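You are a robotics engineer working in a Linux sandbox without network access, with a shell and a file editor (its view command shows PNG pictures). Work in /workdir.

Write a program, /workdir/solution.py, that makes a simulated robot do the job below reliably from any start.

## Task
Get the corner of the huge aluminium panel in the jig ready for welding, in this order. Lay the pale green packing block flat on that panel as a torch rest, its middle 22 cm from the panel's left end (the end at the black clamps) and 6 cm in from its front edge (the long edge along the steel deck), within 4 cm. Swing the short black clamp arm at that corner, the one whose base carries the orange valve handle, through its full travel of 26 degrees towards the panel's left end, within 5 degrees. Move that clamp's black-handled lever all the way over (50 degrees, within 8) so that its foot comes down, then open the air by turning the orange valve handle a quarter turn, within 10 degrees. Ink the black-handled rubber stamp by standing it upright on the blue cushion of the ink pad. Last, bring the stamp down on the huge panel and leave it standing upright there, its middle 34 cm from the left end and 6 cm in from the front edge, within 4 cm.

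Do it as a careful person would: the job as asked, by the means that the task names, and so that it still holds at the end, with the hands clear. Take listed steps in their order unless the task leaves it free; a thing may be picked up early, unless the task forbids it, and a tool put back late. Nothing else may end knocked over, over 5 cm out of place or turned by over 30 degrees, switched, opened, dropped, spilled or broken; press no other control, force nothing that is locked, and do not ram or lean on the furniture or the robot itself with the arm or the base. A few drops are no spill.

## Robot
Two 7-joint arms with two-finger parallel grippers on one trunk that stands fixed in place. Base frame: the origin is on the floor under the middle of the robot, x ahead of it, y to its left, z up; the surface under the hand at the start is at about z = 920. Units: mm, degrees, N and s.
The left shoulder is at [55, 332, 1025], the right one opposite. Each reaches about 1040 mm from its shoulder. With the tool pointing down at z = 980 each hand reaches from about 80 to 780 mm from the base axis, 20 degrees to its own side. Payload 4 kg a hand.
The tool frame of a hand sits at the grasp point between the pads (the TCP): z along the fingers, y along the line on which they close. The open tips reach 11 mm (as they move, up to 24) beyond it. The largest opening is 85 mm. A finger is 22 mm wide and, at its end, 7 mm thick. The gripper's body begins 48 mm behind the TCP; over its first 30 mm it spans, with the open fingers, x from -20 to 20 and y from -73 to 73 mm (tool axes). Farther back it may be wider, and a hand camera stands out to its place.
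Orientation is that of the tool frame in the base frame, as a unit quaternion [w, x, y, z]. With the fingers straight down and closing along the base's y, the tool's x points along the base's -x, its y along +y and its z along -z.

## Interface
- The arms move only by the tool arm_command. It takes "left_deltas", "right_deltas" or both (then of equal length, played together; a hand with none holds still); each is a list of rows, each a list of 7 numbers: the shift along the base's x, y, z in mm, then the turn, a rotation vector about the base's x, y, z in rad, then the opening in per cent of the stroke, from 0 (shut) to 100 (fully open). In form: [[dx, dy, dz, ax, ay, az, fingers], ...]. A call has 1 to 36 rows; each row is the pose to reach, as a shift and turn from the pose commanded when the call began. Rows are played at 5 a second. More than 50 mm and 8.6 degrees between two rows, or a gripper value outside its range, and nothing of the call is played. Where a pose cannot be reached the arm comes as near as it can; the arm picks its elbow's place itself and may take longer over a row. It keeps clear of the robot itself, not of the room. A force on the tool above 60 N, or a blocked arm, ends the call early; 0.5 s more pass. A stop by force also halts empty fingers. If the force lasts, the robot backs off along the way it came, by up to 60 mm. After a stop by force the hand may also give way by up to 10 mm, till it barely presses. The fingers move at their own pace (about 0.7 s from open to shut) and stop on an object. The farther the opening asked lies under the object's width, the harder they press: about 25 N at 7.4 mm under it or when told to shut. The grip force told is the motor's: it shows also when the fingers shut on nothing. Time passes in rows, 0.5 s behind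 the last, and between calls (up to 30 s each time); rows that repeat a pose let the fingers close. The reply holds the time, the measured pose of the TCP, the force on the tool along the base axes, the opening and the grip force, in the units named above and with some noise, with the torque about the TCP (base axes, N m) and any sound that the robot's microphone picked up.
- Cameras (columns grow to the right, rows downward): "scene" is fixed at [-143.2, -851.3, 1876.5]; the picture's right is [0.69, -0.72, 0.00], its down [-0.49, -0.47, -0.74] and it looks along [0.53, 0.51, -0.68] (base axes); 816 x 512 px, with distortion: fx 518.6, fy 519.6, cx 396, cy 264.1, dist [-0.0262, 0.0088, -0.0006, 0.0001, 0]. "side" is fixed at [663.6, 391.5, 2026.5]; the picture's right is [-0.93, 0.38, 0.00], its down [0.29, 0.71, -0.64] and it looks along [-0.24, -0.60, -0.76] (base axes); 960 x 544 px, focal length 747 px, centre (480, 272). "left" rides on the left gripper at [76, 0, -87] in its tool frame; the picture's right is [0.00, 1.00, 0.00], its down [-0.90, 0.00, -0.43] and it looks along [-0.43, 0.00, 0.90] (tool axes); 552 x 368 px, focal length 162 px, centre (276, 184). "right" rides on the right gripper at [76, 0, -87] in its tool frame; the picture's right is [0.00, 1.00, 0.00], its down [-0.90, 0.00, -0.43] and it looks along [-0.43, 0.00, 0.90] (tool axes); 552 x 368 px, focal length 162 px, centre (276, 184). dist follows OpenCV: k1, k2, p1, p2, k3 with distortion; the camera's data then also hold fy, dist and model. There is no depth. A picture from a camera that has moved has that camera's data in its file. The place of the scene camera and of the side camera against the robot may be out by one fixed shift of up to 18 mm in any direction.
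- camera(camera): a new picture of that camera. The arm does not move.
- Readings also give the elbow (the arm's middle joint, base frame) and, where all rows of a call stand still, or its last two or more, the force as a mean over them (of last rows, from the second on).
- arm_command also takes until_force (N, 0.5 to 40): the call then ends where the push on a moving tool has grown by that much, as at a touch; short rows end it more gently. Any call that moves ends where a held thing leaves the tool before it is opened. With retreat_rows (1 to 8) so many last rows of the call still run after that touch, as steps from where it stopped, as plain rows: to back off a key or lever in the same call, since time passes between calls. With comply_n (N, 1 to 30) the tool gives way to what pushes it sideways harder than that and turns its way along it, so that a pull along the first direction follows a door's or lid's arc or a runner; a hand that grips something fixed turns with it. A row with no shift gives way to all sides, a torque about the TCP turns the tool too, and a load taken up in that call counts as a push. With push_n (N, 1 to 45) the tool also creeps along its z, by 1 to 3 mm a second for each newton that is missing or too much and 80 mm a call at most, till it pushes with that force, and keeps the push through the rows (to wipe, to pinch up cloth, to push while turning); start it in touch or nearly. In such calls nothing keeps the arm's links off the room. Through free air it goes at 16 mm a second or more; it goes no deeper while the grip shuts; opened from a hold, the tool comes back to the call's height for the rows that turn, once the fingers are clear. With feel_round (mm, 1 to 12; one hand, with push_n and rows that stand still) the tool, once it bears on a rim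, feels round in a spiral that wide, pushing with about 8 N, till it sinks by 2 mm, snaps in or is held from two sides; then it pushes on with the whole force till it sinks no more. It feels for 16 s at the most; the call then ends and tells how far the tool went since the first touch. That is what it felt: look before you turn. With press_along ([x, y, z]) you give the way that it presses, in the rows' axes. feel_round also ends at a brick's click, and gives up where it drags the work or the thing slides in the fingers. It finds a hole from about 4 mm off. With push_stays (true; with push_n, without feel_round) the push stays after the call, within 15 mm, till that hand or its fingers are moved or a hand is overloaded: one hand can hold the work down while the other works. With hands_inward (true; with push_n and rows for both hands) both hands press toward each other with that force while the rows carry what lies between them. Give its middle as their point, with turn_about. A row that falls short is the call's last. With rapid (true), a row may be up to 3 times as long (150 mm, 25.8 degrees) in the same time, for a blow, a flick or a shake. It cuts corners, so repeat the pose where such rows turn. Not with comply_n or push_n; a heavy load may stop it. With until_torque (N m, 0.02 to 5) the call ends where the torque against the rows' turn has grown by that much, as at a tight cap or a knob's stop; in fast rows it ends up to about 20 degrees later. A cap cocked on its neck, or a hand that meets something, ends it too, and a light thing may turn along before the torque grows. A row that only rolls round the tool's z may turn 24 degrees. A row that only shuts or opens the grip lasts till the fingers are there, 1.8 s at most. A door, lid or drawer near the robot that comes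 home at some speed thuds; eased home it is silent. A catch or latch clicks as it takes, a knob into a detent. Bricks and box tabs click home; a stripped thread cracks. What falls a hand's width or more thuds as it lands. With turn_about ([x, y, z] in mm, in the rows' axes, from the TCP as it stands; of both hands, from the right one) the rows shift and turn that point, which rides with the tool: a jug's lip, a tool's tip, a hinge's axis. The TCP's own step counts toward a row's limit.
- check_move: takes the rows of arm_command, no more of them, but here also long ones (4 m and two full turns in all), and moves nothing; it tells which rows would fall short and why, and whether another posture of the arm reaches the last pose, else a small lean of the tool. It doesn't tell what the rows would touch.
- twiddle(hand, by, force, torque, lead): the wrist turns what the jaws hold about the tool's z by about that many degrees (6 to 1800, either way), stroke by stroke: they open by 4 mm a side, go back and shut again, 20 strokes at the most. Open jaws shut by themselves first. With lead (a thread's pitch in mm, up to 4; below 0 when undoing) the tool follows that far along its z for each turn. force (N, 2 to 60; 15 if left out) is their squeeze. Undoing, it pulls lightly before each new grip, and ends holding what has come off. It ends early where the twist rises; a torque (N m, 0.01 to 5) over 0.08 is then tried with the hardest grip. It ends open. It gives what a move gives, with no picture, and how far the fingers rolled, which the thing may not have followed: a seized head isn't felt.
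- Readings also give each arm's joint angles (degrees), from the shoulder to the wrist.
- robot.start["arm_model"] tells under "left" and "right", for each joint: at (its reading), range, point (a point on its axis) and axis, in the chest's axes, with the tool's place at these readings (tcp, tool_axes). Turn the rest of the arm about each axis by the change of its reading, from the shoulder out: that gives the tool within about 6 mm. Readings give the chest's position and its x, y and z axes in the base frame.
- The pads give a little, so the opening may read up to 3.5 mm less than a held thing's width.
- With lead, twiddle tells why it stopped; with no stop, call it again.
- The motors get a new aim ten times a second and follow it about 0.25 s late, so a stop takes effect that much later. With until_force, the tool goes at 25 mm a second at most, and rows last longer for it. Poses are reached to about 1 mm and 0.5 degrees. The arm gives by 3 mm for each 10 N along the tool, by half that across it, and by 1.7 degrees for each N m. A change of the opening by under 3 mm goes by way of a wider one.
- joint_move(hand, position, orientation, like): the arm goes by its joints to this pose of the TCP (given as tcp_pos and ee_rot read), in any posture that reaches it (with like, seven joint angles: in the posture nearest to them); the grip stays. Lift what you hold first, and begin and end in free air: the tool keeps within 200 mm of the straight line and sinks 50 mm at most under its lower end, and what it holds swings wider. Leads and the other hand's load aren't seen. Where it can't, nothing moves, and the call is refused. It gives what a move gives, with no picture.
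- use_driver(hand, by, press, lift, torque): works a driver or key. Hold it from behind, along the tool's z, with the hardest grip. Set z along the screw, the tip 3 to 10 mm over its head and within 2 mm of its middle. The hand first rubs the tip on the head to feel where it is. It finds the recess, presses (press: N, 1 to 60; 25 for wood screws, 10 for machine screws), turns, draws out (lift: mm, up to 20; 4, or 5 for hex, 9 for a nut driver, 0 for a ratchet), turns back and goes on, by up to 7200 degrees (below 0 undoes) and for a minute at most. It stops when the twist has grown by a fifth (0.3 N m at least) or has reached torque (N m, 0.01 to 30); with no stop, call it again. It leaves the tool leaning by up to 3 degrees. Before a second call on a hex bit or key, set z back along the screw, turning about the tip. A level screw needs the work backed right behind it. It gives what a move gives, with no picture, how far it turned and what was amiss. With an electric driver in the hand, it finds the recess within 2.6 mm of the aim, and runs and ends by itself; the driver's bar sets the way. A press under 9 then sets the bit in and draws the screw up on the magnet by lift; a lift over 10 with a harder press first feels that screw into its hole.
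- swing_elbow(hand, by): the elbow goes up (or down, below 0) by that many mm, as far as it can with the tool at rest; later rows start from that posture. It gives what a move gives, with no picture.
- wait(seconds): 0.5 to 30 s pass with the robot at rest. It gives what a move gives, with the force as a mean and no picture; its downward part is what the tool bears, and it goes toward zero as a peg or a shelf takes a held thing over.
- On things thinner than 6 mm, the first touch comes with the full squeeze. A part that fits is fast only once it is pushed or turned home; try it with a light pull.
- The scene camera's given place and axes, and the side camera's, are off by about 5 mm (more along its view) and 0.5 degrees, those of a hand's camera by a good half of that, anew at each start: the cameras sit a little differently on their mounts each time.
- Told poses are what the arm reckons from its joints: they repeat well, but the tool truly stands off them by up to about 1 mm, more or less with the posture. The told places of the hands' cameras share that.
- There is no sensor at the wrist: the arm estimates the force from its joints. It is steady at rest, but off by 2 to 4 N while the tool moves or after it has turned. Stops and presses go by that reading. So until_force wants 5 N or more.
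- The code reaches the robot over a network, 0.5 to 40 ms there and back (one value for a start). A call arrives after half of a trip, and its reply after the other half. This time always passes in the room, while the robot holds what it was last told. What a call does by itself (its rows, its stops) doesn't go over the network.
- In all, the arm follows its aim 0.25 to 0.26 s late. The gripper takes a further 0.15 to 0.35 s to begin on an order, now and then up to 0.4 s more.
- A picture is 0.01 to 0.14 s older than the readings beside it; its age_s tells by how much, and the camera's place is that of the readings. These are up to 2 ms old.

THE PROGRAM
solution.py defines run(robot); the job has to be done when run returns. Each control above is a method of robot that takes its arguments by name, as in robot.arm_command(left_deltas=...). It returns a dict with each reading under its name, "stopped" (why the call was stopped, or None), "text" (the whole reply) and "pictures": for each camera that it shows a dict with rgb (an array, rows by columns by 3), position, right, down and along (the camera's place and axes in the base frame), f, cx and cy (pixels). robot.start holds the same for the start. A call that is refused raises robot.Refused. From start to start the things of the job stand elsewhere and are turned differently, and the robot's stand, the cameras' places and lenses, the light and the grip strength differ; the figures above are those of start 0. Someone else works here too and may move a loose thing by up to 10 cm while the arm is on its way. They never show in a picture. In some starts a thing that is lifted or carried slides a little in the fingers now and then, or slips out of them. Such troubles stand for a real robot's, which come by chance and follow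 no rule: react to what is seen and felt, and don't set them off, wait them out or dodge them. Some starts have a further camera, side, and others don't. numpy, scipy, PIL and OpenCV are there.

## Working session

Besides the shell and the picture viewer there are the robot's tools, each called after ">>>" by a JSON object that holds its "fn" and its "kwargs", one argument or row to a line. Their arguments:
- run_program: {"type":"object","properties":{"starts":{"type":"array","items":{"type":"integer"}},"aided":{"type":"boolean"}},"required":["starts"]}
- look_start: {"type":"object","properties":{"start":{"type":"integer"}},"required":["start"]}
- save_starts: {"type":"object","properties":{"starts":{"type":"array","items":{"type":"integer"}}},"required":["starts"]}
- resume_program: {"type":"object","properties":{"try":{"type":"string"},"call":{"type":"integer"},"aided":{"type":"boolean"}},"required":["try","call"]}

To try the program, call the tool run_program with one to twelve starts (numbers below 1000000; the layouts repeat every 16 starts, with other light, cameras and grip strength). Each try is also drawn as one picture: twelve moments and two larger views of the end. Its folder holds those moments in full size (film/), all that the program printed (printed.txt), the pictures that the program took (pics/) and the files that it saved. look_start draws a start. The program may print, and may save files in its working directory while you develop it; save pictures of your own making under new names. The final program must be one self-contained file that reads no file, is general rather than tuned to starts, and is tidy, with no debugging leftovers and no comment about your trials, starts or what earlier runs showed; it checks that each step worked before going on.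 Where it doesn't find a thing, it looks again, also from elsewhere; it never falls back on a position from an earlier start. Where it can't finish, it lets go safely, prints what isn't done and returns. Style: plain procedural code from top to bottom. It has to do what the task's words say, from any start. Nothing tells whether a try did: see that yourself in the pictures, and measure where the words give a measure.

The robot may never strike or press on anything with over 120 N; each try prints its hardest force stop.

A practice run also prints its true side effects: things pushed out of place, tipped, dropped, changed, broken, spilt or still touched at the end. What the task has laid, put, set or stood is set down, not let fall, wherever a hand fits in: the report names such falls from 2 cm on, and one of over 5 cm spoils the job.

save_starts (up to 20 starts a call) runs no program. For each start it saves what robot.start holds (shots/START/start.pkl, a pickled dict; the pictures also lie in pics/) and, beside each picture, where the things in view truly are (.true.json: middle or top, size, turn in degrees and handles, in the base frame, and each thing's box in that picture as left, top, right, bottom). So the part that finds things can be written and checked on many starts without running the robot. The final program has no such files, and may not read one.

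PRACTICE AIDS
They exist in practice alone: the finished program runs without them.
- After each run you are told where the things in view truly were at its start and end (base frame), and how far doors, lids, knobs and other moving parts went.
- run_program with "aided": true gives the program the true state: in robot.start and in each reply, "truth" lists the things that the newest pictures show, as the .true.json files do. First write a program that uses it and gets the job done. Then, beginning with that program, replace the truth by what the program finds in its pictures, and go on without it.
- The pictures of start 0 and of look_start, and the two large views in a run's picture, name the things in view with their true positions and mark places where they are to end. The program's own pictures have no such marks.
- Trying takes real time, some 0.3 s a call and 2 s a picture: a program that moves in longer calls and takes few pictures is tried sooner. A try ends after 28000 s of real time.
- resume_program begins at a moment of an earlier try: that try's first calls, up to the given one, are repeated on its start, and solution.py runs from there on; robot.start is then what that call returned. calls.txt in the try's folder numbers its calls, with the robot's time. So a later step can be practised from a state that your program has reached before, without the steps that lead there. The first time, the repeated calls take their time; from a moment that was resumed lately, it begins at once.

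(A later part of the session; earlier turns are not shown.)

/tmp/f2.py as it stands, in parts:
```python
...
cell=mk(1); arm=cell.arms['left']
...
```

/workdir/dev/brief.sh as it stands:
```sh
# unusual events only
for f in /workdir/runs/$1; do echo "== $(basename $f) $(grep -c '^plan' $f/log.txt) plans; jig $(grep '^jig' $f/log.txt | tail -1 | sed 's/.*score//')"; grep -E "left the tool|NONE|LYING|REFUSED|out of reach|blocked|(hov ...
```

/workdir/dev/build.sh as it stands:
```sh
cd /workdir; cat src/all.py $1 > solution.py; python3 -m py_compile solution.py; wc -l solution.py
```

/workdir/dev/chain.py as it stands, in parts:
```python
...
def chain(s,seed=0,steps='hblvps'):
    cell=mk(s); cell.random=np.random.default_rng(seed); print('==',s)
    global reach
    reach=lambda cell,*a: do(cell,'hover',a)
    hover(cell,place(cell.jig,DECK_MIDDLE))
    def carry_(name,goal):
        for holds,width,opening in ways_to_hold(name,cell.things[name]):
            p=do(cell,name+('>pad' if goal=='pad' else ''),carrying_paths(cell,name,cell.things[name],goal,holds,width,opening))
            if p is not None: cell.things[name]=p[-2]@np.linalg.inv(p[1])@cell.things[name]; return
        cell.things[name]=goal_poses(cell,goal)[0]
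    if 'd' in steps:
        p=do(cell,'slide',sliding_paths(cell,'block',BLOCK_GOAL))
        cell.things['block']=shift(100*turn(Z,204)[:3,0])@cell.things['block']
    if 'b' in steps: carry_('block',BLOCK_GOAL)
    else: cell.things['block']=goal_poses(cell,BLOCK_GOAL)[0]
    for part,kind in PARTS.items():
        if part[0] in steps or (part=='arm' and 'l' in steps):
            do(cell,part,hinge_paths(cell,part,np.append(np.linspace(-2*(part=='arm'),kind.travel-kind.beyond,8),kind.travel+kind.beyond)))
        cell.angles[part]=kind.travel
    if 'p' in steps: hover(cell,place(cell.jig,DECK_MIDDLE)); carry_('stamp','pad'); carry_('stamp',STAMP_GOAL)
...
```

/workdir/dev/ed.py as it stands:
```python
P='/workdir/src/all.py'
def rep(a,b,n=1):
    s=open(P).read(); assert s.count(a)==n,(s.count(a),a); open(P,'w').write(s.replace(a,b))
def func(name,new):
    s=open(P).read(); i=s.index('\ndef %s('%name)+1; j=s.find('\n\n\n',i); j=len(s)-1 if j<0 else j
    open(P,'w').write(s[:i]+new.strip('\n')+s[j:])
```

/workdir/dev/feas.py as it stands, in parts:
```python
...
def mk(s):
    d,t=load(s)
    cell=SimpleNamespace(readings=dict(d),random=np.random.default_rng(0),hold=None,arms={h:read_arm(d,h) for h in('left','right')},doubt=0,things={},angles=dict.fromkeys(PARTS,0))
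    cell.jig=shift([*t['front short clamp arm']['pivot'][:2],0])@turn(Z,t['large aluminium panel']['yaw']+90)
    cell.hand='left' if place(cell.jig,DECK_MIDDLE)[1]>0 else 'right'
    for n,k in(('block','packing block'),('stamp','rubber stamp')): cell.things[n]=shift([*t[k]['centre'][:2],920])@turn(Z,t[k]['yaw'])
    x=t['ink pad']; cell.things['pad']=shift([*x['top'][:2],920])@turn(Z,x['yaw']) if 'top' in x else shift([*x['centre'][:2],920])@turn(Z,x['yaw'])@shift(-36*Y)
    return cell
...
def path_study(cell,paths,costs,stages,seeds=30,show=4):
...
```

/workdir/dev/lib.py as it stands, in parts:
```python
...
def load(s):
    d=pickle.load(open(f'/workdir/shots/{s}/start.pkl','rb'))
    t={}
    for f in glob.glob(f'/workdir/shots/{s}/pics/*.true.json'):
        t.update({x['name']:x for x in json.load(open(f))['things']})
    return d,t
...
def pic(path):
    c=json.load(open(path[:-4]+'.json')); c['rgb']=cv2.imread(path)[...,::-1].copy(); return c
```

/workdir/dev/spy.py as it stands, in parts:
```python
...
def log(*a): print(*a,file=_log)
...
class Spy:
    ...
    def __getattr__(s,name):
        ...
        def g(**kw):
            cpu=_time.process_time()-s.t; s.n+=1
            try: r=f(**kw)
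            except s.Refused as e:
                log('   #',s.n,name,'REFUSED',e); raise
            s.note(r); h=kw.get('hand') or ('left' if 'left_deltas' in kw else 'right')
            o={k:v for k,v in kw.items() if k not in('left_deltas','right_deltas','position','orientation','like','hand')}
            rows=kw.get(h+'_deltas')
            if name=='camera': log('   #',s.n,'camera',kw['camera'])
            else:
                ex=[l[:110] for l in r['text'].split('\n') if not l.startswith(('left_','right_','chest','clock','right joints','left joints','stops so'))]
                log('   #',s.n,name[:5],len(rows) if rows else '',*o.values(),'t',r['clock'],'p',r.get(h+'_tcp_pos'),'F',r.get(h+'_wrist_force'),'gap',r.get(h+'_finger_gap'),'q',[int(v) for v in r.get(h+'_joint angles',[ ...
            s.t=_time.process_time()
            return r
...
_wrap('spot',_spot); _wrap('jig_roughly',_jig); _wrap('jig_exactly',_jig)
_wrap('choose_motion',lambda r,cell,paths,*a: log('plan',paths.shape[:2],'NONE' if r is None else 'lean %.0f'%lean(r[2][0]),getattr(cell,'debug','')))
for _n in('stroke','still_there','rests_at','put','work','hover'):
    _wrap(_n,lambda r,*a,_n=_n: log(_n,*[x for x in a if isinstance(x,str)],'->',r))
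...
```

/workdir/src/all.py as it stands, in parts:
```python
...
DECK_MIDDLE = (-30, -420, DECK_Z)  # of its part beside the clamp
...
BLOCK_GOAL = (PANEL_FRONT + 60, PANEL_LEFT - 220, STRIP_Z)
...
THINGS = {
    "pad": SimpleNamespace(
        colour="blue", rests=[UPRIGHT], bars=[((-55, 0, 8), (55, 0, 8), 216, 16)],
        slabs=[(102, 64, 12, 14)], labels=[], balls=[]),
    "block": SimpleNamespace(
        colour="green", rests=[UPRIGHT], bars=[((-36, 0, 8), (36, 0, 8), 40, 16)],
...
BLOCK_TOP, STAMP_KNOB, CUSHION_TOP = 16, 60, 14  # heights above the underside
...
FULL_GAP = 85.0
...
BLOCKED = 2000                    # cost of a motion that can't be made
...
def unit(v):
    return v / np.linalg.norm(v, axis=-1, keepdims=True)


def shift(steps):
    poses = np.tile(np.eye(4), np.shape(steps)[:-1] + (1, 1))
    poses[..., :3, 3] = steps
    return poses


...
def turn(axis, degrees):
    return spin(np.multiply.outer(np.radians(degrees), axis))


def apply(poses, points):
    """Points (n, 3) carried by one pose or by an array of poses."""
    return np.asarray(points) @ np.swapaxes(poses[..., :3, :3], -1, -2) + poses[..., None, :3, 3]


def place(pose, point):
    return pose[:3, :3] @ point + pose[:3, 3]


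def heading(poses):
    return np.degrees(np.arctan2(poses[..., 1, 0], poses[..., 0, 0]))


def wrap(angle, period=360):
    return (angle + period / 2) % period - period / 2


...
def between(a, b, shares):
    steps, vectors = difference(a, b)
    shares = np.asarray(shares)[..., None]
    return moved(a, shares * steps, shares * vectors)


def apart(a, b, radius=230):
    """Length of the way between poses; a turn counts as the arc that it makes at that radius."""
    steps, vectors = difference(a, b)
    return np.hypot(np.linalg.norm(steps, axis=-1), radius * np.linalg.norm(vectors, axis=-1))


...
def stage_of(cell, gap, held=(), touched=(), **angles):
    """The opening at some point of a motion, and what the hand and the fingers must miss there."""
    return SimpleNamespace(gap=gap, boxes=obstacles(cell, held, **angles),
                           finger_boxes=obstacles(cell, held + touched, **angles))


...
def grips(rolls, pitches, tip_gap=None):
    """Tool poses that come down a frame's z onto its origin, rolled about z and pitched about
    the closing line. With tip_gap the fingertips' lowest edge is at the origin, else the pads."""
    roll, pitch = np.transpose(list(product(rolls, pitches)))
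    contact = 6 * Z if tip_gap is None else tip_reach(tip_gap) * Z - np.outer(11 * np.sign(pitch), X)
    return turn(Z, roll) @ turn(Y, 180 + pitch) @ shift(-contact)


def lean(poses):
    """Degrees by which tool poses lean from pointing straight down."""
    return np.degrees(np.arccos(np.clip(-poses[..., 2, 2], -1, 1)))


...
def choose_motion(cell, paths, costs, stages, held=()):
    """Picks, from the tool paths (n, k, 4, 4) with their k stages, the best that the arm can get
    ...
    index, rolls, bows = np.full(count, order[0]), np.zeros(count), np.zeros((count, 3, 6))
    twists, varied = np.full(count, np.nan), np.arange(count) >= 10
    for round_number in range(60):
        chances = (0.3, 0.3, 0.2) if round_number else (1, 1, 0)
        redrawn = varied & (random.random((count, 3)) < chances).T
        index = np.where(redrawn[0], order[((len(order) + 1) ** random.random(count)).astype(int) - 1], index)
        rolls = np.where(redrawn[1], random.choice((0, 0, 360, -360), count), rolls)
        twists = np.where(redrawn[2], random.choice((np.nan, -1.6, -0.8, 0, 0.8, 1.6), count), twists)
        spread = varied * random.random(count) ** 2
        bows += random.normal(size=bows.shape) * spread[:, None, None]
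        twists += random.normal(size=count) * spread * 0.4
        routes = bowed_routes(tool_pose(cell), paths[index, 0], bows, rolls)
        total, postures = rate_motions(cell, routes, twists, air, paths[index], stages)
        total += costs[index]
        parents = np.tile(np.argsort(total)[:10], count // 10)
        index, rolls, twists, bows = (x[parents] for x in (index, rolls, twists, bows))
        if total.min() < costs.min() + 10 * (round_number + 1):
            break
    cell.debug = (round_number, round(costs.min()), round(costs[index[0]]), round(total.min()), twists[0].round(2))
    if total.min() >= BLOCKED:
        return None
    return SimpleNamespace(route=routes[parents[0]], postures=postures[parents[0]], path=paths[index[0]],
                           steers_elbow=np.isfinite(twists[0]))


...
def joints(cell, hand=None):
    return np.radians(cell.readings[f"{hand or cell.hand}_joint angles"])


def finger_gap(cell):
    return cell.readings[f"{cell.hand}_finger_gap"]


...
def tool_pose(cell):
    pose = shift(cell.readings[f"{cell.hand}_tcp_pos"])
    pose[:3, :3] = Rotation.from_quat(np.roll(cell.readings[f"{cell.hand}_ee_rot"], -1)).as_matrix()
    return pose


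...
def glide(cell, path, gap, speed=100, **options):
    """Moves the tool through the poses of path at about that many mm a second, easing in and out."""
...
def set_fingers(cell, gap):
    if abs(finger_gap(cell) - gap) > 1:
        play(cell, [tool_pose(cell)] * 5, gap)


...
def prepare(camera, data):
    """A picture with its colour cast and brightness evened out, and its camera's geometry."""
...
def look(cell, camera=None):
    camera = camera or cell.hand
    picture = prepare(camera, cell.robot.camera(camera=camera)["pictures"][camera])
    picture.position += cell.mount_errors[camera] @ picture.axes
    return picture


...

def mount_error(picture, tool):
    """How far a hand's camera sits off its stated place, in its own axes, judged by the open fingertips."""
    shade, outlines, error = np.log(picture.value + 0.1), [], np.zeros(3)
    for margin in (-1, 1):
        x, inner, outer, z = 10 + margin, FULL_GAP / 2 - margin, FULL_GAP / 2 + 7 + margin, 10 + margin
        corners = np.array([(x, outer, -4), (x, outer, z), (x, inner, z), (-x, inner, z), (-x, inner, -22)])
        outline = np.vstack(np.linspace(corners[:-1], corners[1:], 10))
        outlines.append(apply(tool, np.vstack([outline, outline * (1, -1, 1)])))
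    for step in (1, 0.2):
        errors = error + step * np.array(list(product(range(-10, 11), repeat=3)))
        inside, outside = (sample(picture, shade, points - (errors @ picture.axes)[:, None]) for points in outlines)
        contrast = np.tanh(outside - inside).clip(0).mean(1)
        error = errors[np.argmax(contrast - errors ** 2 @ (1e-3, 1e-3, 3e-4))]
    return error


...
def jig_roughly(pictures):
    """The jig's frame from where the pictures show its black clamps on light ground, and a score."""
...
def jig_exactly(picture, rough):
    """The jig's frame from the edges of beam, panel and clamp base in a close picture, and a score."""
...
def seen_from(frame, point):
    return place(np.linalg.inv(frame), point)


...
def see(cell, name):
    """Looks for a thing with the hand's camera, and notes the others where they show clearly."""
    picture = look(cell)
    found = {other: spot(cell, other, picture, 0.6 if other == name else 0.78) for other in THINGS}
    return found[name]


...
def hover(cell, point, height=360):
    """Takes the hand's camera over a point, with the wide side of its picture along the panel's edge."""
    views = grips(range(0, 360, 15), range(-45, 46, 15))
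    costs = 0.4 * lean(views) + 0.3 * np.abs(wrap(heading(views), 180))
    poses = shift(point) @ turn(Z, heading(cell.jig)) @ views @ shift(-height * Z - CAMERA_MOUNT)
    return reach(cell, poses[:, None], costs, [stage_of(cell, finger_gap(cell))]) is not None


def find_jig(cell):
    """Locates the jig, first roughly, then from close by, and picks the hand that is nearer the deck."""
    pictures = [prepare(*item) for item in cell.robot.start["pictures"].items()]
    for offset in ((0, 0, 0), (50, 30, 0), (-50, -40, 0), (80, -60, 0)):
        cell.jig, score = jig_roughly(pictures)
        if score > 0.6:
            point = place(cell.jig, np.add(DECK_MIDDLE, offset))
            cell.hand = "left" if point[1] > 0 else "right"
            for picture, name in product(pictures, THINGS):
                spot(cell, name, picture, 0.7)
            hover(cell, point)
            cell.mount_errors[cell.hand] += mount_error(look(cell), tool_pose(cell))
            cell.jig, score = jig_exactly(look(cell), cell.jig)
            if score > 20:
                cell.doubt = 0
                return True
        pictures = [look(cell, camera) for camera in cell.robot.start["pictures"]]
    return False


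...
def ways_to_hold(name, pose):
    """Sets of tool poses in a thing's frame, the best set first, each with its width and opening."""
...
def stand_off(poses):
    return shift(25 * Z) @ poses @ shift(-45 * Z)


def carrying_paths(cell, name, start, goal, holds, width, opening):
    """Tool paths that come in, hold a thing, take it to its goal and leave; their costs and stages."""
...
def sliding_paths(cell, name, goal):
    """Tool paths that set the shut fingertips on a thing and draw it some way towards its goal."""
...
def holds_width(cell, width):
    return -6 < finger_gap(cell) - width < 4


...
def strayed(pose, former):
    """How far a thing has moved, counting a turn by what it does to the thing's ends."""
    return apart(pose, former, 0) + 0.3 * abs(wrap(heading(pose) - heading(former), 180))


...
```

```bash
cd /workdir && PYTHONPATH=dev python3 - <<'E'
from ed import *
func('reach','''
def take_posture(cell, pose, posture):
    """Moves the arm by its joints to a pose close by. Returns why the robot stopped early, or None."""
    cell.readings.update(cell.robot.joint_move(
        hand=cell.hand, position=pose[:3, 3].tolist(), like=np.degrees(posture).tolist(),
        orientation=np.roll(Rotation.from_matrix(pose[:3, :3]).as_quat(), 1).tolist()))
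    return cell.readings["stopped"]


def reach(cell, paths, costs, stages):
    """Takes the empty hand to the start of the best of these paths. Returns that path, or None."""
    for _ in range(6):
        motion = choose_motion(cell, paths, costs, stages)
        if motion is None:
            return None
        route, postures = motion.route, motion.postures
        parts = 8 if motion.steers_elbow else 1 + int(apart(route[:-1], route[1:]).sum() / 250)
        for part in np.array_split(np.arange(len(route)), parts):
            if motion.steers_elbow:
                stopped = take_posture(cell, route[part[-1]], postures[part[-1]])
            else:
                stopped = glide(cell, route[part], finger_gap(cell), 120)
            if stopped or np.abs(joints(cell) - postures[part[-1]]).max() > 0.2:
                break
        else:
            set_fingers(cell, stages[0].gap)
            return motion.path
    return None
''')
rep('''        if total.min() < costs.min() + 10 * (round_number + 1):
''','''        hopeless = round_number > 20 and total.min() > 4 * BLOCKED
        if hopeless or total.min() < costs.min() + 10 * (round_number + 1):
''')
func('pick_up','''
def close_in(cell, name, path, opening):
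    """Takes the hand from the first pose of a path on to a thing, and tells whether it got there.
    The thing may be moved at any time, so the camera checks on it on the way."""
    planned = cell.things[name]
    if not see(cell, name) or strayed(cell.things[name], planned) > 12:
        return False
    pose = cell.things[name]
    askew = wrap(heading(pose) - heading(planned), 180) if name == "block" else 0
    path[:3] = shift(pose[:3, 3]) @ turn(Z, askew) @ shift(-planned[:3, 3]) @ path[:3]
    for target in between(path[0], path[1], (0.4, 0.7, 1)):
        glide(cell, [target], opening, until_force=10)
        if apart(tool_pose(cell), target, 0) > 5 or not see(cell, name) or strayed(cell.things[name], pose) > 10:
            return False
    cell.things[name] = pose
    return True


def slide_nearer(cell, name, goal):
    """Draws a flat thing over the deck with the fingertips. Tells whether there is a way to try that."""
    path = reach(cell, *sliding_paths(cell, name, goal))
    if path is None:
        return False
    if close_in(cell, name, path, 0):
        glide(cell, [shift(-6 * Z) @ path[1]], 0, 8, until_force=6)
        glide(cell, shift((tool_pose(cell) - path[1])[2, 3] * Z) @ path[2:-1], 0, 30,
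              push_n=8, press_along=[0, 0, -1])
    glide(cell, [stand_off(tool_pose(cell))], 0, 60)
    return True


def pick_up(cell, name, goal):
    """Grips a thing in a way that also suits its goal. Returns the rest of the path, or None."""
    for holds, width, opening in ways_to_hold(name, cell.things[name]):
        path = reach(cell, *carrying_paths(cell, name, cell.things[name], goal, holds, width, opening))
        if path is not None:
            break
    else:
        far_back = seen_from(cell.jig, cell.things[name][:3, 3])[0] < 30
        if not (name == "block" and far_back and slide_nearer(cell, name, goal)):
            hover(cell, place(cell.jig, DECK_MIDDLE))
        return None
    if close_in(cell, name, path, opening):
        set_fingers(cell, 0)
        if holds_width(cell, width):
            cell.hold = np.linalg.inv(cell.things[name]) @ tool_pose(cell)
            return path[1:]
        set_fingers(cell, opening)
    glide(cell, path[:1], opening, 60)
    return None
''')
s=open('dev/spy.py').read()
s=s.replace("lean(r[2][0])","lean(r.path[0])").replace("getattr(cell,'debug','')","*[float(v) for v in getattr(cell,'debug','')]")
s=s.replace("'work','hover')","'work','hover','close_in','slide_nearer')")
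s=s.replace("log('   #',s.n,name[:5],","log('   #',s.n,name[:5],'dq%.1f'%np.abs(np.subtract(kw['like'],r[h+'_joint angles'])).max() if 'like' in kw else '',")
open('dev/spy.py','w').write(s)
E
sed -i 's/arm_c \[0-9\]+/arm_c +[0-9]+/; s/see_valve)/see_valve|close_in)/' dev/brief.sh; sh dev/build.sh dev/spy.py
```

```text
1180 solution.py
```

>>> {"fn": "run_program", "kwargs": {
  "starts": [1],
  "aided": true
}}

```text
start 1: the program ran to its end; ended at 265 s after 22 calls; force stops 0; side effects: none; picture: runs/015_start1/film.png
truly, at the start (base frame, mm): packing block middle [505.0, 1041.0, 928.0], turned -61.0 degrees; large aluminium panel middle [-850.0, 2150.0, 895.0], turned 90.0 degrees; front short clamp arm middle [336.0, 690.0, 1123.0], turned to -26.0 degrees (shut 0.0, open -26.0); front short clamp lever middle [222.0, 793.0, 1215.0], turned to 0.0 degrees (shut 0.0, open 50.0); orange air valve lever middle [485.0, 603.0, 1111.0], turned to 0.0 degrees (shut 0.0, open 90.0); rubber stamp middle [358.0, 1092.0, 957.0], turned -67.0 degrees; ink pad top [393.0, 1225.0, 934.0], turned -54.0 degrees; front long clamp foot middle [402.0, -233.0, 1005.0], slid to 0.0 (shut 0.0, open 44.0); front short clamp foot middle [163.0, 785.0, 1007.0], slid to 0.0 (shut 0.0, open 44.0); front long clamp lever middle [366.0, -138.0, 1233.0], turned to 0.0 degrees (shut 0.0, open 70.0)
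truly, at the end (base frame, mm): packing block middle [505.0, 1041.0, 928.0], turned -61.0 degrees; large aluminium panel middle [-850.0, 2150.0, 895.0], turned 90.0 degrees; front short clamp arm middle [336.0, 690.0, 1123.0], turned to -26.0 degrees (shut 0.0, open -26.0); front short clamp lever middle [222.0, 793.0, 1215.0], turned to 0.0 degrees (shut 0.0, open 50.0); orange air valve lever middle [485.0, 603.0, 1111.0], turned to 0.0 degrees (shut 0.0, open 90.0); rubber stamp middle [358.0, 1092.0, 957.0], turned -67.0 degrees; ink pad top [393.0, 1225.0, 934.0], turned -54.0 degrees; front long clamp foot middle [402.0, -233.0, 1005.0], slid to 0.0 (shut 0.0, open 44.0); front long clamp lever middle [366.0, -138.0, 1233.0], turned to 0.0 degrees (shut 0.0, open 70.0); front short clamp foot middle [163.0, 785.0, 1007.0], slid to 0.0 (shut 0.0, open 44.0); ink pad middle [422.0, 1246.0, 928.0], turned -54.0 degrees
truly, parts that move: front short clamp arm turns from 0 (shut) to -26 (open) degrees: -26 at the start, -26 to -26 on the way, -26 at the end; front short clamp lever turns from 0 (shut) to 50 (open) degrees: 0 at the start, 0 to 0 on the way, 0 at the end; orange air valve lever turns from 0 (shut) to 90 (open) degrees: 0 at the start, 0 to 0 on the way, 0 at the end; front long clamp foot slides from 0 (shut) to 44 (open) mm: 0 at the start, 0 to 0 on the way, 0 at the end; front short clamp foot slides from 0 (shut) to 44 (open) mm: 0 at the start, 0 to 0 on the way, 0 at the end; front long clamp lever turns from 0 (shut) to 70 (open) degrees: 0 at the start, 0 to 0 on the way, 0 at the end
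Done: find the jig
Not done: lay the packing block on the panel; swing the short clamp arm; move the clamp's lever over; open the air valve; ink the stamp; stand the stamp on the panel; confirm that block and stamp are in place
```

```bash
cd /workdir && sed -n 1,26p runs/015_start1/log.txt | cut -c1-170; python3 - <<'E' | sed 's/  */ /g'
__name__='x'; exec(open('/workdir/dev/feas.py').read())
cell=mk(1)
path_study(cell,*sliding_paths(cell,'block',BLOCK_GOAL),300,5)
E
```

```text
jig [430. 660.] -179.90 score 2.1 err [19. 10.]
spot pad aside [ 393. 1233.  920.] 126 up fit 0.92 err 8 dyaw 0 ([393.0, 1225.0, 934.0], -54.0, None)
spot block aside [ 507. 1051.  920.] 120 up fit 0.91 err 10 dyaw 1 ([505.0, 1041.0, 928.0], -61.0, 0)
spot stamp aside [ 360. 1100.  920.] 113 up fit 0.94 err 8 dyaw 0 ([358.0, 1092.0, 957.0], -67.0, 0)
plan (168, 1) lean 30 3.0 21.0 21.0 52.0 nan
   # 1 arm_c  12 t 6.7 p [-2.4, 743.8, 1129.2] F [-0.1, 0.6, -0.3] gap 85.1 q [-61, 0, 41, 94, -5, 67, -49] cpu 3.7
   # 2 arm_c  11 t 9.4 p [24.4, 891.0, 1206.8] F [-1.0, 0.6, -0.3] gap 85.1 q [-82, 25, 37, 51, -33, 94, -6] 
   # 3 arm_c  13 t 13.3 p [198.9, 950.9, 1227.0] F [-0.5, 0.6, -0.2] gap 85.1 q [-86, 43, 23, 15, -46, 108, 10] 
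   # 4 arm_c  11 t 16.8 p [281.9, 976.6, 1123.0] F [-0.2, 1.4, 0.6] gap 85.1 q [-73, 39, 22, 44, -39, 82, 58] 
hover -> True
   # 5 camera left
mount [-3.4 -1.2 -3.2]
   # 6 camera left
jig [404. 652.] 179.80 score 24.2 err [-7.  2.]
   # 7 camera left
spot pad aside [ 397. 1233.  920.] 127 up fit 0.89 err 9 dyaw 1 ([393.0, 1225.0, 934.0], -54.0, None)
spot block  [ 511. 1042.  920.] 118 up fit 0.90 err 7 dyaw -1 
rests_at block -> False
plan (1872, 15) NONE 3.0 21.0 21.0 52.0 nan
plan (1872, 15) NONE 3.0 21.0 21.0 52.0 nan
plan (1872, 15) NONE 59.0 55.0 70.0 7613.0 nan
plan (169, 7) NONE 59.0 15.0 47.0 3311.0 -0.81
slide_nearer block -> False
plan (168, 1) lean 30 0.0 21.0 21.0 25.0 nan
   # 8 arm_c  3 t 48.9 p [257.9, 970.5, 1124.5] F [-0.4, 1.1, -0.8] gap 85.1 q [-74, 37, 22, 47, -39, 82, 61] cpu 44.0
hover -> True
#165 True reach 679@1 hand [11. 49.] [2 4] arm [ 6. 50.] [1 1] lean [55. 55.] az [14. 14.] [-90 62 -45 46 -9 49 67]
#164 True reach 692@1 hand [15. 49.] [3 4] arm [ 5. 44.] [1 1] lean [50. 50.] az [14. 14.] [-82 58 -24 40 -25 57 68]
#72 True reach 692@1 hand [14. 49.] [1 4] arm [ 5. 21.] [0 1] lean [50. 50.] az [14. 14.] [-82 58 -23 40 154 -57 69]
#9 True reach 659@1 hand [26. 56.] [2 4] arm [ 4. 50.] [0 1] lean [50. 50.] az [24. 24.] [ 84 -59 123 57 15 40 41]
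#83 True reach 659@1 hand [14. 56.] [1 4] arm [ 4. 11.] [1 6] lean [50. 50.] az [24. 24.] [ 84 -59 121 57 -161 -40 40]
```

```bash
cd /workdir && ls runs/015_start1/pics runs/014_start1/pics | grep png | tr '\n' ' ' | cut -c1-500; python3 - <<'E'
import cv2,glob,numpy as np
ims=[cv2.resize(cv2.imread(sorted(glob.glob(f'/workdir/runs/{r}_start1/pics/*left.png'))[2]),(736,490)) for r in('014','015')]
cv2.imwrite('/tmp/v.png',np.hstack(ims))
E
```

```text
000_left.png 000_right.png 000_scene.png 000_side.png 009_left.png 010_left.png 011_left.png 014_left.png 017_left.png 020_left.png 023_left.png 026_left.png 029_left.png 032_left.png 000_left.png 000_right.png 000_scene.png 000_side.png 007_left.png 008_left.png 009_left.png 012_left.png 015_left.png 018_left.png 021_left.png 024_left.png 027_left.png 030_left.png 
```

View /tmp/v.png

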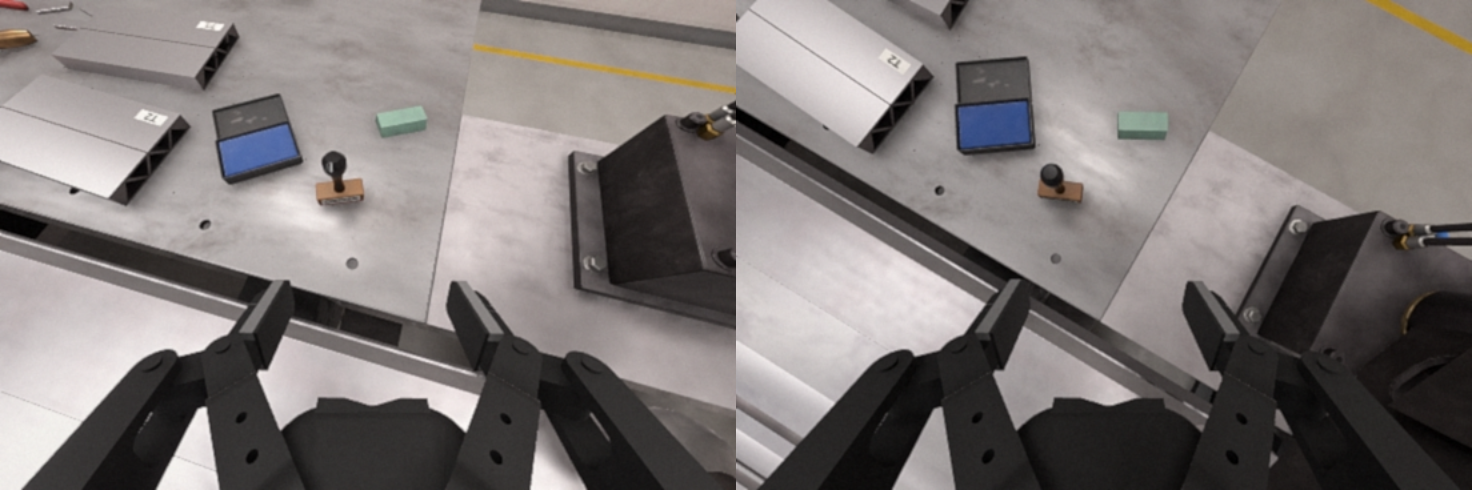

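```bash
cd /workdir && cat > dev/t_mount.py <<'E'
__name__='x'; exec(open('/workdir/dev/feas.py').read())
import glob,lib,re
def tool_of(c):
    Rc=np.array([(0,1,0),unit(np.array([-0.9,0,-0.43])),unit(np.array([-0.43,0,0.9]))])
    return None
for d in sorted(glob.glob('runs/0[01][0-9]_*')):
    s=int(d.split('start')[1]); 
    if int(d[5:8])<7: continue
    cell=mk(s); st,t=load(s); h=cell.hand; fs=sorted(glob.glob(f'{d}/pics/*_{h}.png'))
    if len(fs)<3: continue
    p0=prepare(h,st['pictures'][h]); T0=tool_pose(cell)
    def cam(p): C=shift(p.position); C[:3,:3]=p.axes.T; return C
    p1=prepare(h,lib.pic(fs[1])); T1=cam(p1)@np.linalg.inv(cam(p0))@T0
    both=SimpleNamespace(**vars(p1)); both.value=np.maximum(p0.value,p1.value)
    out=[]
    for e in (mount_error(p0,T0),mount_error(p1,T1),mount_error(both,T1)):
        p=SimpleNamespace(**vars(p1)); p.position=p1.position+e@p1.axes
        J,sc=jig_exactly(p,cell.jig); out.append('%s %s %.0f'%(e.round(1),seen_from(cell.jig,J[:3,3])[:2].round(1),sc))
    print(d[5:],' | '.join(out))
E
python3 dev/t_mount.py | sed 's/  */ /g; s/\[ /[/g'
```

```text
008_start4 [-3. -0.2 0.2] [-1. 2.] 45 | [-3. -1.4 0.6] [-2. 1.5] 46 | [-2.8 -0.4 0.4] [-1. 2.] 45
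009_start2 [2. 0.6 -8. ] [-1. -1.5] 49 | [2. 0.4 -8.2] [-1.5 -1.5] 50 | [2. 0.8 -8. ] [-1. -1.5] 50
010_start10 [-3. -0.4 -6.2] [6. 0.] 47 | [-3.4 -0.2 -5.4] [5.5 0. ] 48 | [-3.4 -0.2 -5.6] [6. 0.] 47
010_start2 [2. 0.6 -8. ] [-2.5 -1.5] 59 | [2. 0.6 -8.2] [-2.5 -1. ] 59 | [2. 0.8 -8.2] [-2. -1.] 59
011_start12 [0.8 -2.4 -2.8] [2.5 0. ] 46 | [0.6 -2.2 -2.4] [3.5 0. ] 46 | [0.6 -1.6 -2.4] [3.5 0. ] 46
011_start3 [-0.6 3. -2.6] [-1. -0.5] 46 | [-0.4 4.6 -3. ] [0. 0.] 46 | [-0.6 3. -2.6] [-1. -0.5] 46
011_start5 [0.8 0.8 0.2] [3. -0.5] 54 | [0.8 0.8 0.2] [3. -0.5] 54 | [0.8 1. 0.4] [3. -0.5] 55
011_start7 [-0.2 -2.8 1.4] [5. 0.] 48 | [-0.2 -3. 1.2] [4.5 0. ] 48 | [-0.2 -2.8 1.4] [5. 0.] 48
011_start8 [2.4 0.2 0.4] [2.5 -0.5] 50 | [2.4 0. 0. ] [2. 0.] 50 | [2.4 0.2 0.2] [2.5 0. ] 50
011_start9 [-1.2 0.6 4.6] [1.5 -1.5] 48 | [-1.4 -0.2 4.8] [1. -2.] 48 | [-1.4 0.6 5. ] [1.5 -2. ] 48
012_start0 [-0.2 -0.8 -7.2] [2.5 0.5] 44 | [-2. 0.6 -2.4] [2.5 1. ] 47 | [-2. 0.6 -2.6] [2.5 1. ] 47
012_start12 [0.8 -2.4 -2.8] [2. 1.] 46 | [0.6 -2.4 -2.4] [2.5 0.5] 46 | [0.6 -2.4 -2.4] [2.5 0.5] 46
012_start13 [0.2 0.2 3.4] [-0.5 -1. ] 64 | [0.4 0. 2.4] [-1. -0.5] 65 | [0.4 0. 2.4] [-1. -0.5] 65
012_start14 [-3. -2.2 -5.4] [-1. 1.5] 50 | [-2.8 -2. -4.8] [-1.5 1. ] 50 | [-3. -2. -5.6] [-1. 1.5] 49
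012_start15 [1.8 -0.8 1.8] [0.5 0. ] 44 | [1.8 -1. 1.4] [0.5 -0.5] 44 | [1.8 -0.8 1.8] [0.5 0. ] 44
013_start3 [-0.6 3. -2.6] [-1. -0.5] 46 | [-0.4 4.8 -3. ] [0.5 0. ] 46 | [-0.6 3. -2.6] [-1. -0.5] 46
013_start5 [0.8 0.8 0.2] [3. 0.] 55 | [0.8 0.8 0.4] [3.5 0. ] 55 | [0.8 1. 0.6] [3.5 0. ] 55
014_start1 [-1.2 -3.4 -5.8] [11. 9.5] 22 | [-1.2 -0.6 2.6] [2.5 -0.5] 37 | [-1.2 -0.6 2.4] [2.5 0. ] 37
015_start1 [-1.2 -3.4 -5.8] [-15.5 -1. ] 21 | [-3.4 -1.4 -3. ] [7.5 -2. ] 25 | [-1.2 -0.4 3. ] [4.5 -1. ] 33
```

```bash
cd /workdir && PYTHONPATH=dev python3 - <<'E'
from ed import *
rep('''def mount_error(picture, tool):
    """How far a hand's camera sits off its stated place, in its own axes, judged by the open fingertips."""
    shade, outlines, error = np.log(picture.value + 0.1), [], np.zeros(3)
''','''def mount_error(picture, earlier, tool):
    """How far a hand's camera sits off its stated place, in its own axes, judged by the open
    fingertips against the lighter background of two of its pictures."""
    shade, outlines, error = np.log(np.maximum(picture.value, earlier.value) + 0.1), [], np.zeros(3)
''')
rep('''    pictures = [prepare(*item) for item in cell.robot.start["pictures"].items()]
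''','''    pictures = {camera: prepare(camera, data) for camera, data in cell.robot.start["pictures"].items()}
''')
rep("cell.jig, score = jig_roughly(pictures)","cell.jig, score = jig_roughly(pictures.values())")
rep("in product(pictures, THINGS)","in product(pictures.values(), THINGS)")
rep("mount_error(look(cell), tool_pose(cell))","mount_error(look(cell), pictures[cell.hand], tool_pose(cell))")
rep('''pictures = [look(cell, camera) for camera in cell.robot.start["pictures"]]''','''pictures = {camera: look(cell, camera) for camera in pictures}''')
func('sliding_paths','''
def sliding_paths(cell):
    """Tool paths that set the shut fingertips on the block and draw it some way towards its goal."""
    block = cell.things["block"]
    way = unit((place(cell.jig, BLOCK_GOAL) - block[:3, 3]) * (1, 1, 0))
    holds = grips(np.degrees(np.arctan2(way[1], way[0])) + np.arange(-20, 21, 5), range(0, 57, 4))
    touches = np.vstack(shift(apply(block, [(x, 0, BLOCK_TOP) for x in (0, -20, 20)]) + 6 * way)[:, None] @ holds)
    held = shift(np.outer(np.linspace(0, 110, 5), way)) @ touches[:, None]
    paths = np.hstack([stand_off(held[:, :1]), held, stand_off(held[:, -1:])])
    costs = np.add.outer((0, 5, 5), 0.2 * lean(holds)).ravel()
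    return paths, costs, [stage_of(cell, 0, ("block",), ("surfaces",))] * paths.shape[1]
''')
func('slide_nearer','''
def slide_block(cell):
    """Draws the block over the deck, out from where the hand can't grip it. Tells whether it could set about that."""
    far_back = seen_from(cell.jig, cell.things["block"][:3, 3])[0] < 25
    path = reach(cell, *sliding_paths(cell)) if far_back else None
    if path is None:
        return False
    if close_in(cell, "block", path, 0):
        glide(cell, [shift(-6 * Z) @ path[1]], 0, 8, until_force=6)
        glide(cell, [shift((path[-2] - path[1])[:3, 3]) @ tool_pose(cell)], 0, 30, push_n=8, press_along=[0, 0, -1])
    glide(cell, [stand_off(tool_pose(cell))], 0, 60)
    return True
''')
rep('''        far_back = seen_from(cell.jig, cell.things[name][:3, 3])[0] < 30
        if not (name == "block" and far_back and slide_nearer(cell, name, goal)):''','''        if not (name == "block" and slide_block(cell)):''')
rep('''        spread = varied * random.random(count) ** 2
''','''        spread = varied * random.random(count) ** 2
''')
E
sed -i "s/sliding_paths(cell,'block',BLOCK_GOAL)/sliding_paths(cell)/; s/shift(100\*turn/shift(110*turn/" dev/chain.py; sed -i 's/slide_nearer/slide_block/' dev/spy.py
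python3 - <<'E' | sed 's/  */ /g'
__name__='x'; exec(open('/workdir/dev/feas.py').read())
cell=mk(1)
path_study(cell,*sliding_paths(cell),300,3)
cell.things['block']=shift(110*turn(Z,204)[:3,0])@cell.things['block']
h,w,o=ways_to_hold('block',None)[2]
path_study(cell,*carrying_paths(cell,'block',cell.things['block'],BLOCK_GOAL,h,w,o),100,5)
E
python3 dev/chain.py 1:0:db 1:1:db 1:2:db | grep -v hover
```

```text
#72 True reach 662@1 hand [20. 50.] [2 4] arm [0. 2.] [1 6] lean [48. 48.] az [24. 24.] [ 87 -58 129 56 -170 -40 -135]
#312 True reach 680@1 hand [29. 63.] [3 4] arm [ 0. 50.] [1 1] lean [48. 48.] az [14. 14.] [-83 58 -30 45 -17 52 65]
#314 True reach 660@1 hand [18. 61.] [1 4] arm [-0. 47.] [1 1] lean [56. 56.] az [14. 14.] [ 83 -63 126 57 -4 42 66]
#496 True reach 642@7 hand [16. 15.] [ 1 12] arm [7. 7.] [0 1] lean [40. 40.] az [29. -0.] [ 72 -63 96 69 55 53 -167]
#517 True reach 642@7 hand [11. 15.] [13 12] arm [ 7. 40.] [ 0 14] lean [40. 40.] az [29. -0.] [-104 63 -81 66 55 53 12]
#569 True reach 696@7 hand [11. 9.] [13 3] arm [ 6. 43.] [0 7] lean [40. 40.] az [29. -0.] [ 72 -64 94 69 57 54 11]
#548 True reach 696@7 hand [16. 9.] [1 3] arm [ 6. 42.] [ 0 14] lean [40. 40.] az [29. -0.] [ 72 -68 88 70 -115 -58 8]
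#497 True reach 669@5 hand [21. 9.] [11 11] arm [ 4. 37.] [ 0 14] lean [30. 30.] az [29. -0.] [ -93 70 -97 51 -106 -78 10]
== 1
  slide NONE 405 (59, 6, 73, 3297, np.float64(-0.82)) 19s
  block NONE 1872 (21, 48, 85, 15578, np.float64(nan)) 7s
  block NONE 1872 (21, 48, 85, 15378, np.float64(nan)) 8s
  block 13.0 38.0 77.0 178.0 -1.42 lean 40 room [11, 15, 7, 40] at [13, 12, 0, 14] q [-104, 63, -81, 66, 54, 53, 12] 5s
== 1
  slide NONE 405 (59, 6, 30, 3282, np.float64(-0.87)) 13s
  block NONE 1872 (21, 48, 118, 15852, np.float64(0.0)) 6s
  block NONE 1872 (21, 48, 118, 15851, np.float64(0.01)) 6s
  block 13.0 38.0 77.0 177.0 -1.41 lean 40 room [11, 15, 7, 39] at [13, 12, 0, 14] q [-104, 63, -80, 66, 54, 53, 12] 4s
== 1
  slide NONE 405 (59, 6, 30, 3282, np.float64(-0.87)) 14s
  block NONE 1872 (21, 48, 85, 15374, np.float64(nan)) 6s
  block NONE 1872 (21, 48, 118, 15852, np.float64(0.01)) 5s
  block 14.0 38.0 77.0 187.0 -1.34 lean 40 room [11, 15, 6, 39] at [13, 12, 0, 14] q [-103, 61, -76, 66, 49, 51, 14] 4s
```

```bash
cd /workdir && PYTHONPATH=dev python3 - <<'E'
from ed import *
rep("np.arange(-20, 21, 5), range(0, 57, 4))","np.arange(-20, 21, 5), range(0, 57, 4), 0)")
E
python3 - <<'E' | sed 's/  */ /g'
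__name__='x'; exec(open('/workdir/dev/feas.py').read())
cell=mk(1)
path_study(cell,*sliding_paths(cell),300,3)
E
python3 dev/chain.py 1:0:d 1:1:d 1:2:d | grep -v hover; sh dev/build.sh dev/spy.py
```

```text
#58 True reach 664@1 hand [19. 52.] [2 3] arm [7. 8.] [1 1] lean [52. 52.] az [19. 19.] [ 88 -56 140 54 166 -44 -115]
#313 True reach 669@1 hand [31. 69.] [2 3] arm [ 7. 55.] [1 1] lean [52. 52.] az [14. 14.] [-87 57 -34 50 -19 49 68]
#299 True reach 679@1 hand [22. 65.] [2 4] arm [ 6. 50.] [1 1] lean [56. 56.] az [9. 9.] [-91 63 -45 45 -12 53 72]
== 1
  slide 9.0 6.0 15.0 100.0 -0.99 lean 52 room [31, 69, 6, 55] at [2, 3, 1, 1] q [-92, 62, -56, 49, 7, 48, 56] 2s
== 1
  slide 9.0 6.0 16.0 103.0 -0.96 lean 56 room [28, 68, 5, 59] at [2, 3, 1, 1] q [-95, 62, -54, 54, -1, 43, 63] 2s
== 1
  slide 9.0 6.0 29.0 99.0 -0.86 lean 52 room [13, 49, 7, 48] at [2, 3, 1, 1] q [-90, 62, -49, 44, -1, 52, 61] 2s
1181 solution.py
```

>>> {"fn": "run_program", "kwargs": {
  "starts": [1],
  "aided": true
}}

```text
start 1: the program ran to its end; ended at 297 s after 69 calls; force stops 0; side effects: none; picture: runs/016_start1/film.png
truly, at the start (base frame, mm): packing block middle [505.0, 1041.0, 928.0], turned -61.0 degrees; large aluminium panel middle [-850.0, 2150.0, 895.0], turned 90.0 degrees; front short clamp arm middle [336.0, 690.0, 1123.0], turned to -26.0 degrees (shut 0.0, open -26.0); front short clamp lever middle [222.0, 793.0, 1215.0], turned to 0.0 degrees (shut 0.0, open 50.0); orange air valve lever middle [485.0, 603.0, 1111.0], turned to 0.0 degrees (shut 0.0, open 90.0); rubber stamp middle [358.0, 1092.0, 957.0], turned -67.0 degrees; ink pad top [393.0, 1225.0, 934.0], turned -54.0 degrees; front long clamp foot middle [402.0, -233.0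, 1005.0], slid to 0.0 (shut 0.0, open 44.0); front short clamp foot middle [163.0, 785.0, 1007.0], slid to 0.0 (shut 0.0, open 44.0); front long clamp lever middle [366.0, -138.0, 1233.0], turned to 0.0 degrees (shut 0.0, open 70.0)
truly, at the end (base frame, mm): packing block middle [505.0, 1041.0, 928.0], turned -61.0 degrees; large aluminium panel middle [-850.0, 2150.0, 895.0], turned 90.0 degrees; front short clamp arm middle [336.0, 690.0, 1123.0], turned to -26.0 degrees (shut 0.0, open -26.0); front short clamp lever middle [222.0, 793.0, 1215.0], turned to 0.0 degrees (shut 0.0, open 50.0); orange air valve lever middle [485.0, 603.0, 1111.0], turned to 0.0 degrees (shut 0.0, open 90.0); rubber stamp middle [358.0, 1092.0, 957.0], turned -67.0 degrees; ink pad top [393.0, 1225.0, 934.0], turned -54.0 degrees; front long clamp foot middle [402.0, -233.0, 1005.0], slid to 0.0 (shut 0.0, open 44.0); front long clamp lever middle [366.0, -138.0, 1233.0], turned to 0.0 degrees (shut 0.0, open 70.0); ink pad middle [422.0, 1246.0, 928.0], turned -54.0 degrees; front short clamp foot middle [163.0, 785.0, 1007.0], slid to 0.0 (shut 0.0, open 44.0)
truly, parts that move: front short clamp arm turns from 0 (shut) to -26 (open) degrees: -26 at the start, -26 to -26 on the way, -26 at the end; front short clamp lever turns from 0 (shut) to 50 (open) degrees: 0 at the start, 0 to 0 on the way, 0 at the end; orange air valve lever turns from 0 (shut) to 90 (open) degrees: 0 at the start, 0 to 0 on the way, 0 at the end; front long clamp foot slides from 0 (shut) to 44 (open) mm: 0 at the start, 0 to 0 on the way, 0 at the end; front short clamp foot slides from 0 (shut) to 44 (open) mm: 0 at the start, 0 to 0 on the way, 0 at the end; front long clamp lever turns from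 0 (shut) to 70 (open) degrees: 0 at the start, 0 to 0 on the way, 0 at the end
Done: find the jig
Not done: lay the packing block on the panel; swing the short clamp arm; move the clamp's lever over; open the air valve; ink the stamp; stand the stamp on the panel; confirm that block and stamp are in place
```

```bash
cd /workdir && sed -n 12,62p runs/016_start1/log.txt | grep -v -E "aside|camera" | cut -c1-190
```

```text
mount [-0.8 -0.2  3.2]
jig [406. 651.] 179.75 score 33.7 err [-5.  1.]
spot block  [ 507. 1040.  920.] 120 up fit 0.91 err 3 dyaw 1 
rests_at block -> False
plan (1872, 15) NONE 3.0 21.0 21.0 52.0 nan
plan (1872, 15) NONE 3.0 21.0 21.0 52.0 nan
plan (1872, 15) NONE 59.0 57.0 153.0 7545.0 nan
plan (405, 7) lean 56 11.0 6.0 43.0 119.0 -0.81
   # 8 joint dq0.4  t 45.4 p [257.1, 1002.8, 1109.3] F [-0.5, 0.7, 1.0] gap 85.1 q [-79, 40, 14, 46, -38, 76, 58] cpu 28.2
   # 9 joint dq0.4  t 46.5 p [267.6, 1026.5, 1102.7] F [-0.8, 0.3, 1.1] gap 85.1 q [-83, 43, 4, 41, -33, 74, 56] 
   # 10 joint dq0.7  t 47.6 p [291.4, 1041.1, 1099.1] F [0.0, 1.6, 1.5] gap 85.1 q [-84, 47, -3, 36, -28, 74, 56] 
   # 11 joint dq0.5  t 48.7 p [317.5, 1042.2, 1092.4] F [-0.8, 2.0, -0.8] gap 85.1 q [-86, 49, -12, 36, -24, 71, 58] 
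   # 12 joint dq0.7  t 49.7 p [341.6, 1032.4, 1080.7] F [-1.4, 1.9, 1.0] gap 85.1 q [-89, 50, -19, 39, -23, 68, 63] 
   # 13 joint dq0.3  t 50.8 p [363.7, 1017.8, 1062.6] F [-0.6, 2.4, 2.4] gap 85.1 q [-93, 52, -29, 45, -23, 63, 69] 
   # 14 joint dq1.0  t 51.9 p [395.0, 1010.7, 1038.6] F [-0.5, 0.8, -0.1] gap 85.1 q [-95, 56, -38, 50, -20, 56, 72] 
   # 15 joint dq1.2  t 53.3 p [451.5, 1025.0, 1008.8] F [-0.9, 2.3, -0.6] gap 85.1 q [-92, 62, -45, 48, -12, 48, 70] 
   # 16 arm_c  5 t 55.6 p [451.9, 1025.2, 1009.2] F [-0.5, 3.3, 0.0] gap 0.0 q [-91, 62, -45, 48, -12, 49, 70] 
spot block  [ 507. 1041.  920.] 120 up fit 0.61 err 2 dyaw 1 
   # 18 arm_c  3 10 t 57.7 p [465.9, 1030.6, 988.7] F [0.1, -1.0, 1.1] gap 0.0 q [-90, 64, -44, 46, -12, 48, 70] 
spot block NOT SEEN ([505.0, 1041.0, 928.0], -61.0, 0)
close_in block -> False
   # 20 arm_c  7 t 60.3 p [429.2, 1021.9, 1039.2] F [0.1, -1.0, 0.5] gap 0.0 q [-94, 59, -45, 48, -13, 52, 69] 
slide_block -> True
spot block  [ 508. 1041.  920.] 118 up fit 0.72 err 3 dyaw -1 
rests_at block -> False
plan (1872, 15) NONE 11.0 6.0 43.0 119.0 -0.81
plan (1872, 15) NONE 11.0 6.0 43.0 119.0 -0.81
plan (1872, 15) NONE 59.0 56.0 56.0 7893.0 -1.1
plan (405, 7) lean 56 8.0 6.0 47.0 95.0 nan
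   # 22 arm_c  3 t 88.7 p [453.2, 1026.1, 1008.2] F [0.5, 0.0, 1.4] gap 0.0 q [-91, 62, -44, 47, -13, 49, 70] cpu 27.2
spot block  [ 507. 1042.  920.] 118 up fit 0.61 err 2 dyaw -1 
   # 24 arm_c  3 10 t 90.8 p [466.3, 1031.6, 989.1] F [0.7, 0.1, -1.3] gap 0.0 q [-90, 64, -44, 46, -12, 48, 70] 
spot block NOT SEEN ([505.0, 1041.0, 928.0], -61.0, 0)
close_in block -> False
   # 26 arm_c  7 t 93.3 p [429.2, 1023.4, 1039.6] F [1.8, 2.7, -2.6] gap 0.0 q [-93, 59, -45, 47, -13, 52, 69] 
slide_block -> True
spot block  [ 508. 1042.  920.] 118 up fit 0.71 err 3 dyaw -1 
rests_at block -> False
plan (1872, 15) NONE 8.0 6.0 47.0 95.0 nan
plan (1872, 15) NONE 8.0 6.0 47.0 95.0 nan
plan (1872, 15) NONE 59.0 57.0 57.0 7883.0 -1.09
plan (405, 7) lean 52 39.0 6.0 61.0 160.0 -0.87
   # 28 joint dq1.2  t 125.1 p [377.8, 1012.8, 1070.6] F [1.7, -0.4, -1.7] gap 0.0 q [-97, 53, -44, 49, -8, 57, 64] cpu 35.7
```

```bash
cd /workdir && PYTHONPATH=dev python3 - <<'E'
from ed import *
func('sliding_paths','''
def sliding_paths(cell):
    """Tool paths that bring the fingertips just over the block and go some way towards its goal."""
    block = cell.things["block"]
    way = unit((place(cell.jig, BLOCK_GOAL) - block[:3, 3]) * (1, 1, 0))
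    holds = grips(np.degrees(np.arctan2(way[1], way[0])) + np.arange(-20, 21, 5), range(0, 57, 4), 0)
    touches = shift(apply(block, [(x, 0, BLOCK_TOP + 5) for x in (0, -20, 20)]) + 6 * way)[:, None] @ holds
    held = shift(np.outer(np.linspace(0, 110, 5), way)) @ np.vstack(touches)[:, None]
    paths = np.hstack([stand_off(held[:, :1]), held[:, :1], shift(-5 * Z) @ held, stand_off(held[:, -1:])])
    before, during = (stage_of(cell, gap, ("block",), ("surfaces",)) for gap in (FULL_GAP, 0))
    return paths, np.add.outer((0, 5, 5), 0.2 * lean(holds)).ravel(), [before] * 2 + [during] * 6
''')
rep('''    if close_in(cell, "block", path, 0):
        glide(cell, [shift(-6 * Z) @ path[1]], 0, 8, until_force=6)
        glide(cell, [shift((path[-2] - path[1])[:3, 3]) @ tool_pose(cell)], 0, 30, push_n=8, press_along=[0, 0, -1])
    glide(cell, [stand_off(tool_pose(cell))], 0, 60)
''','''    if close_in(cell, "block", path, FULL_GAP):
        set_fingers(cell, 0)
        glide(cell, [shift(-5 * Z) @ path[2]], 0, 6, until_force=6)
        glide(cell, [shift((path[-2] - path[2])[:3, 3]) @ tool_pose(cell)], 0, 30, push_n=8, press_along=[0, 0, -1])
    glide(cell, [stand_off(tool_pose(cell))], finger_gap(cell), 60)
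    set_fingers(cell, FULL_GAP)
''')
E
sh dev/build.sh dev/spy.py
```

```text
1183 solution.py
```

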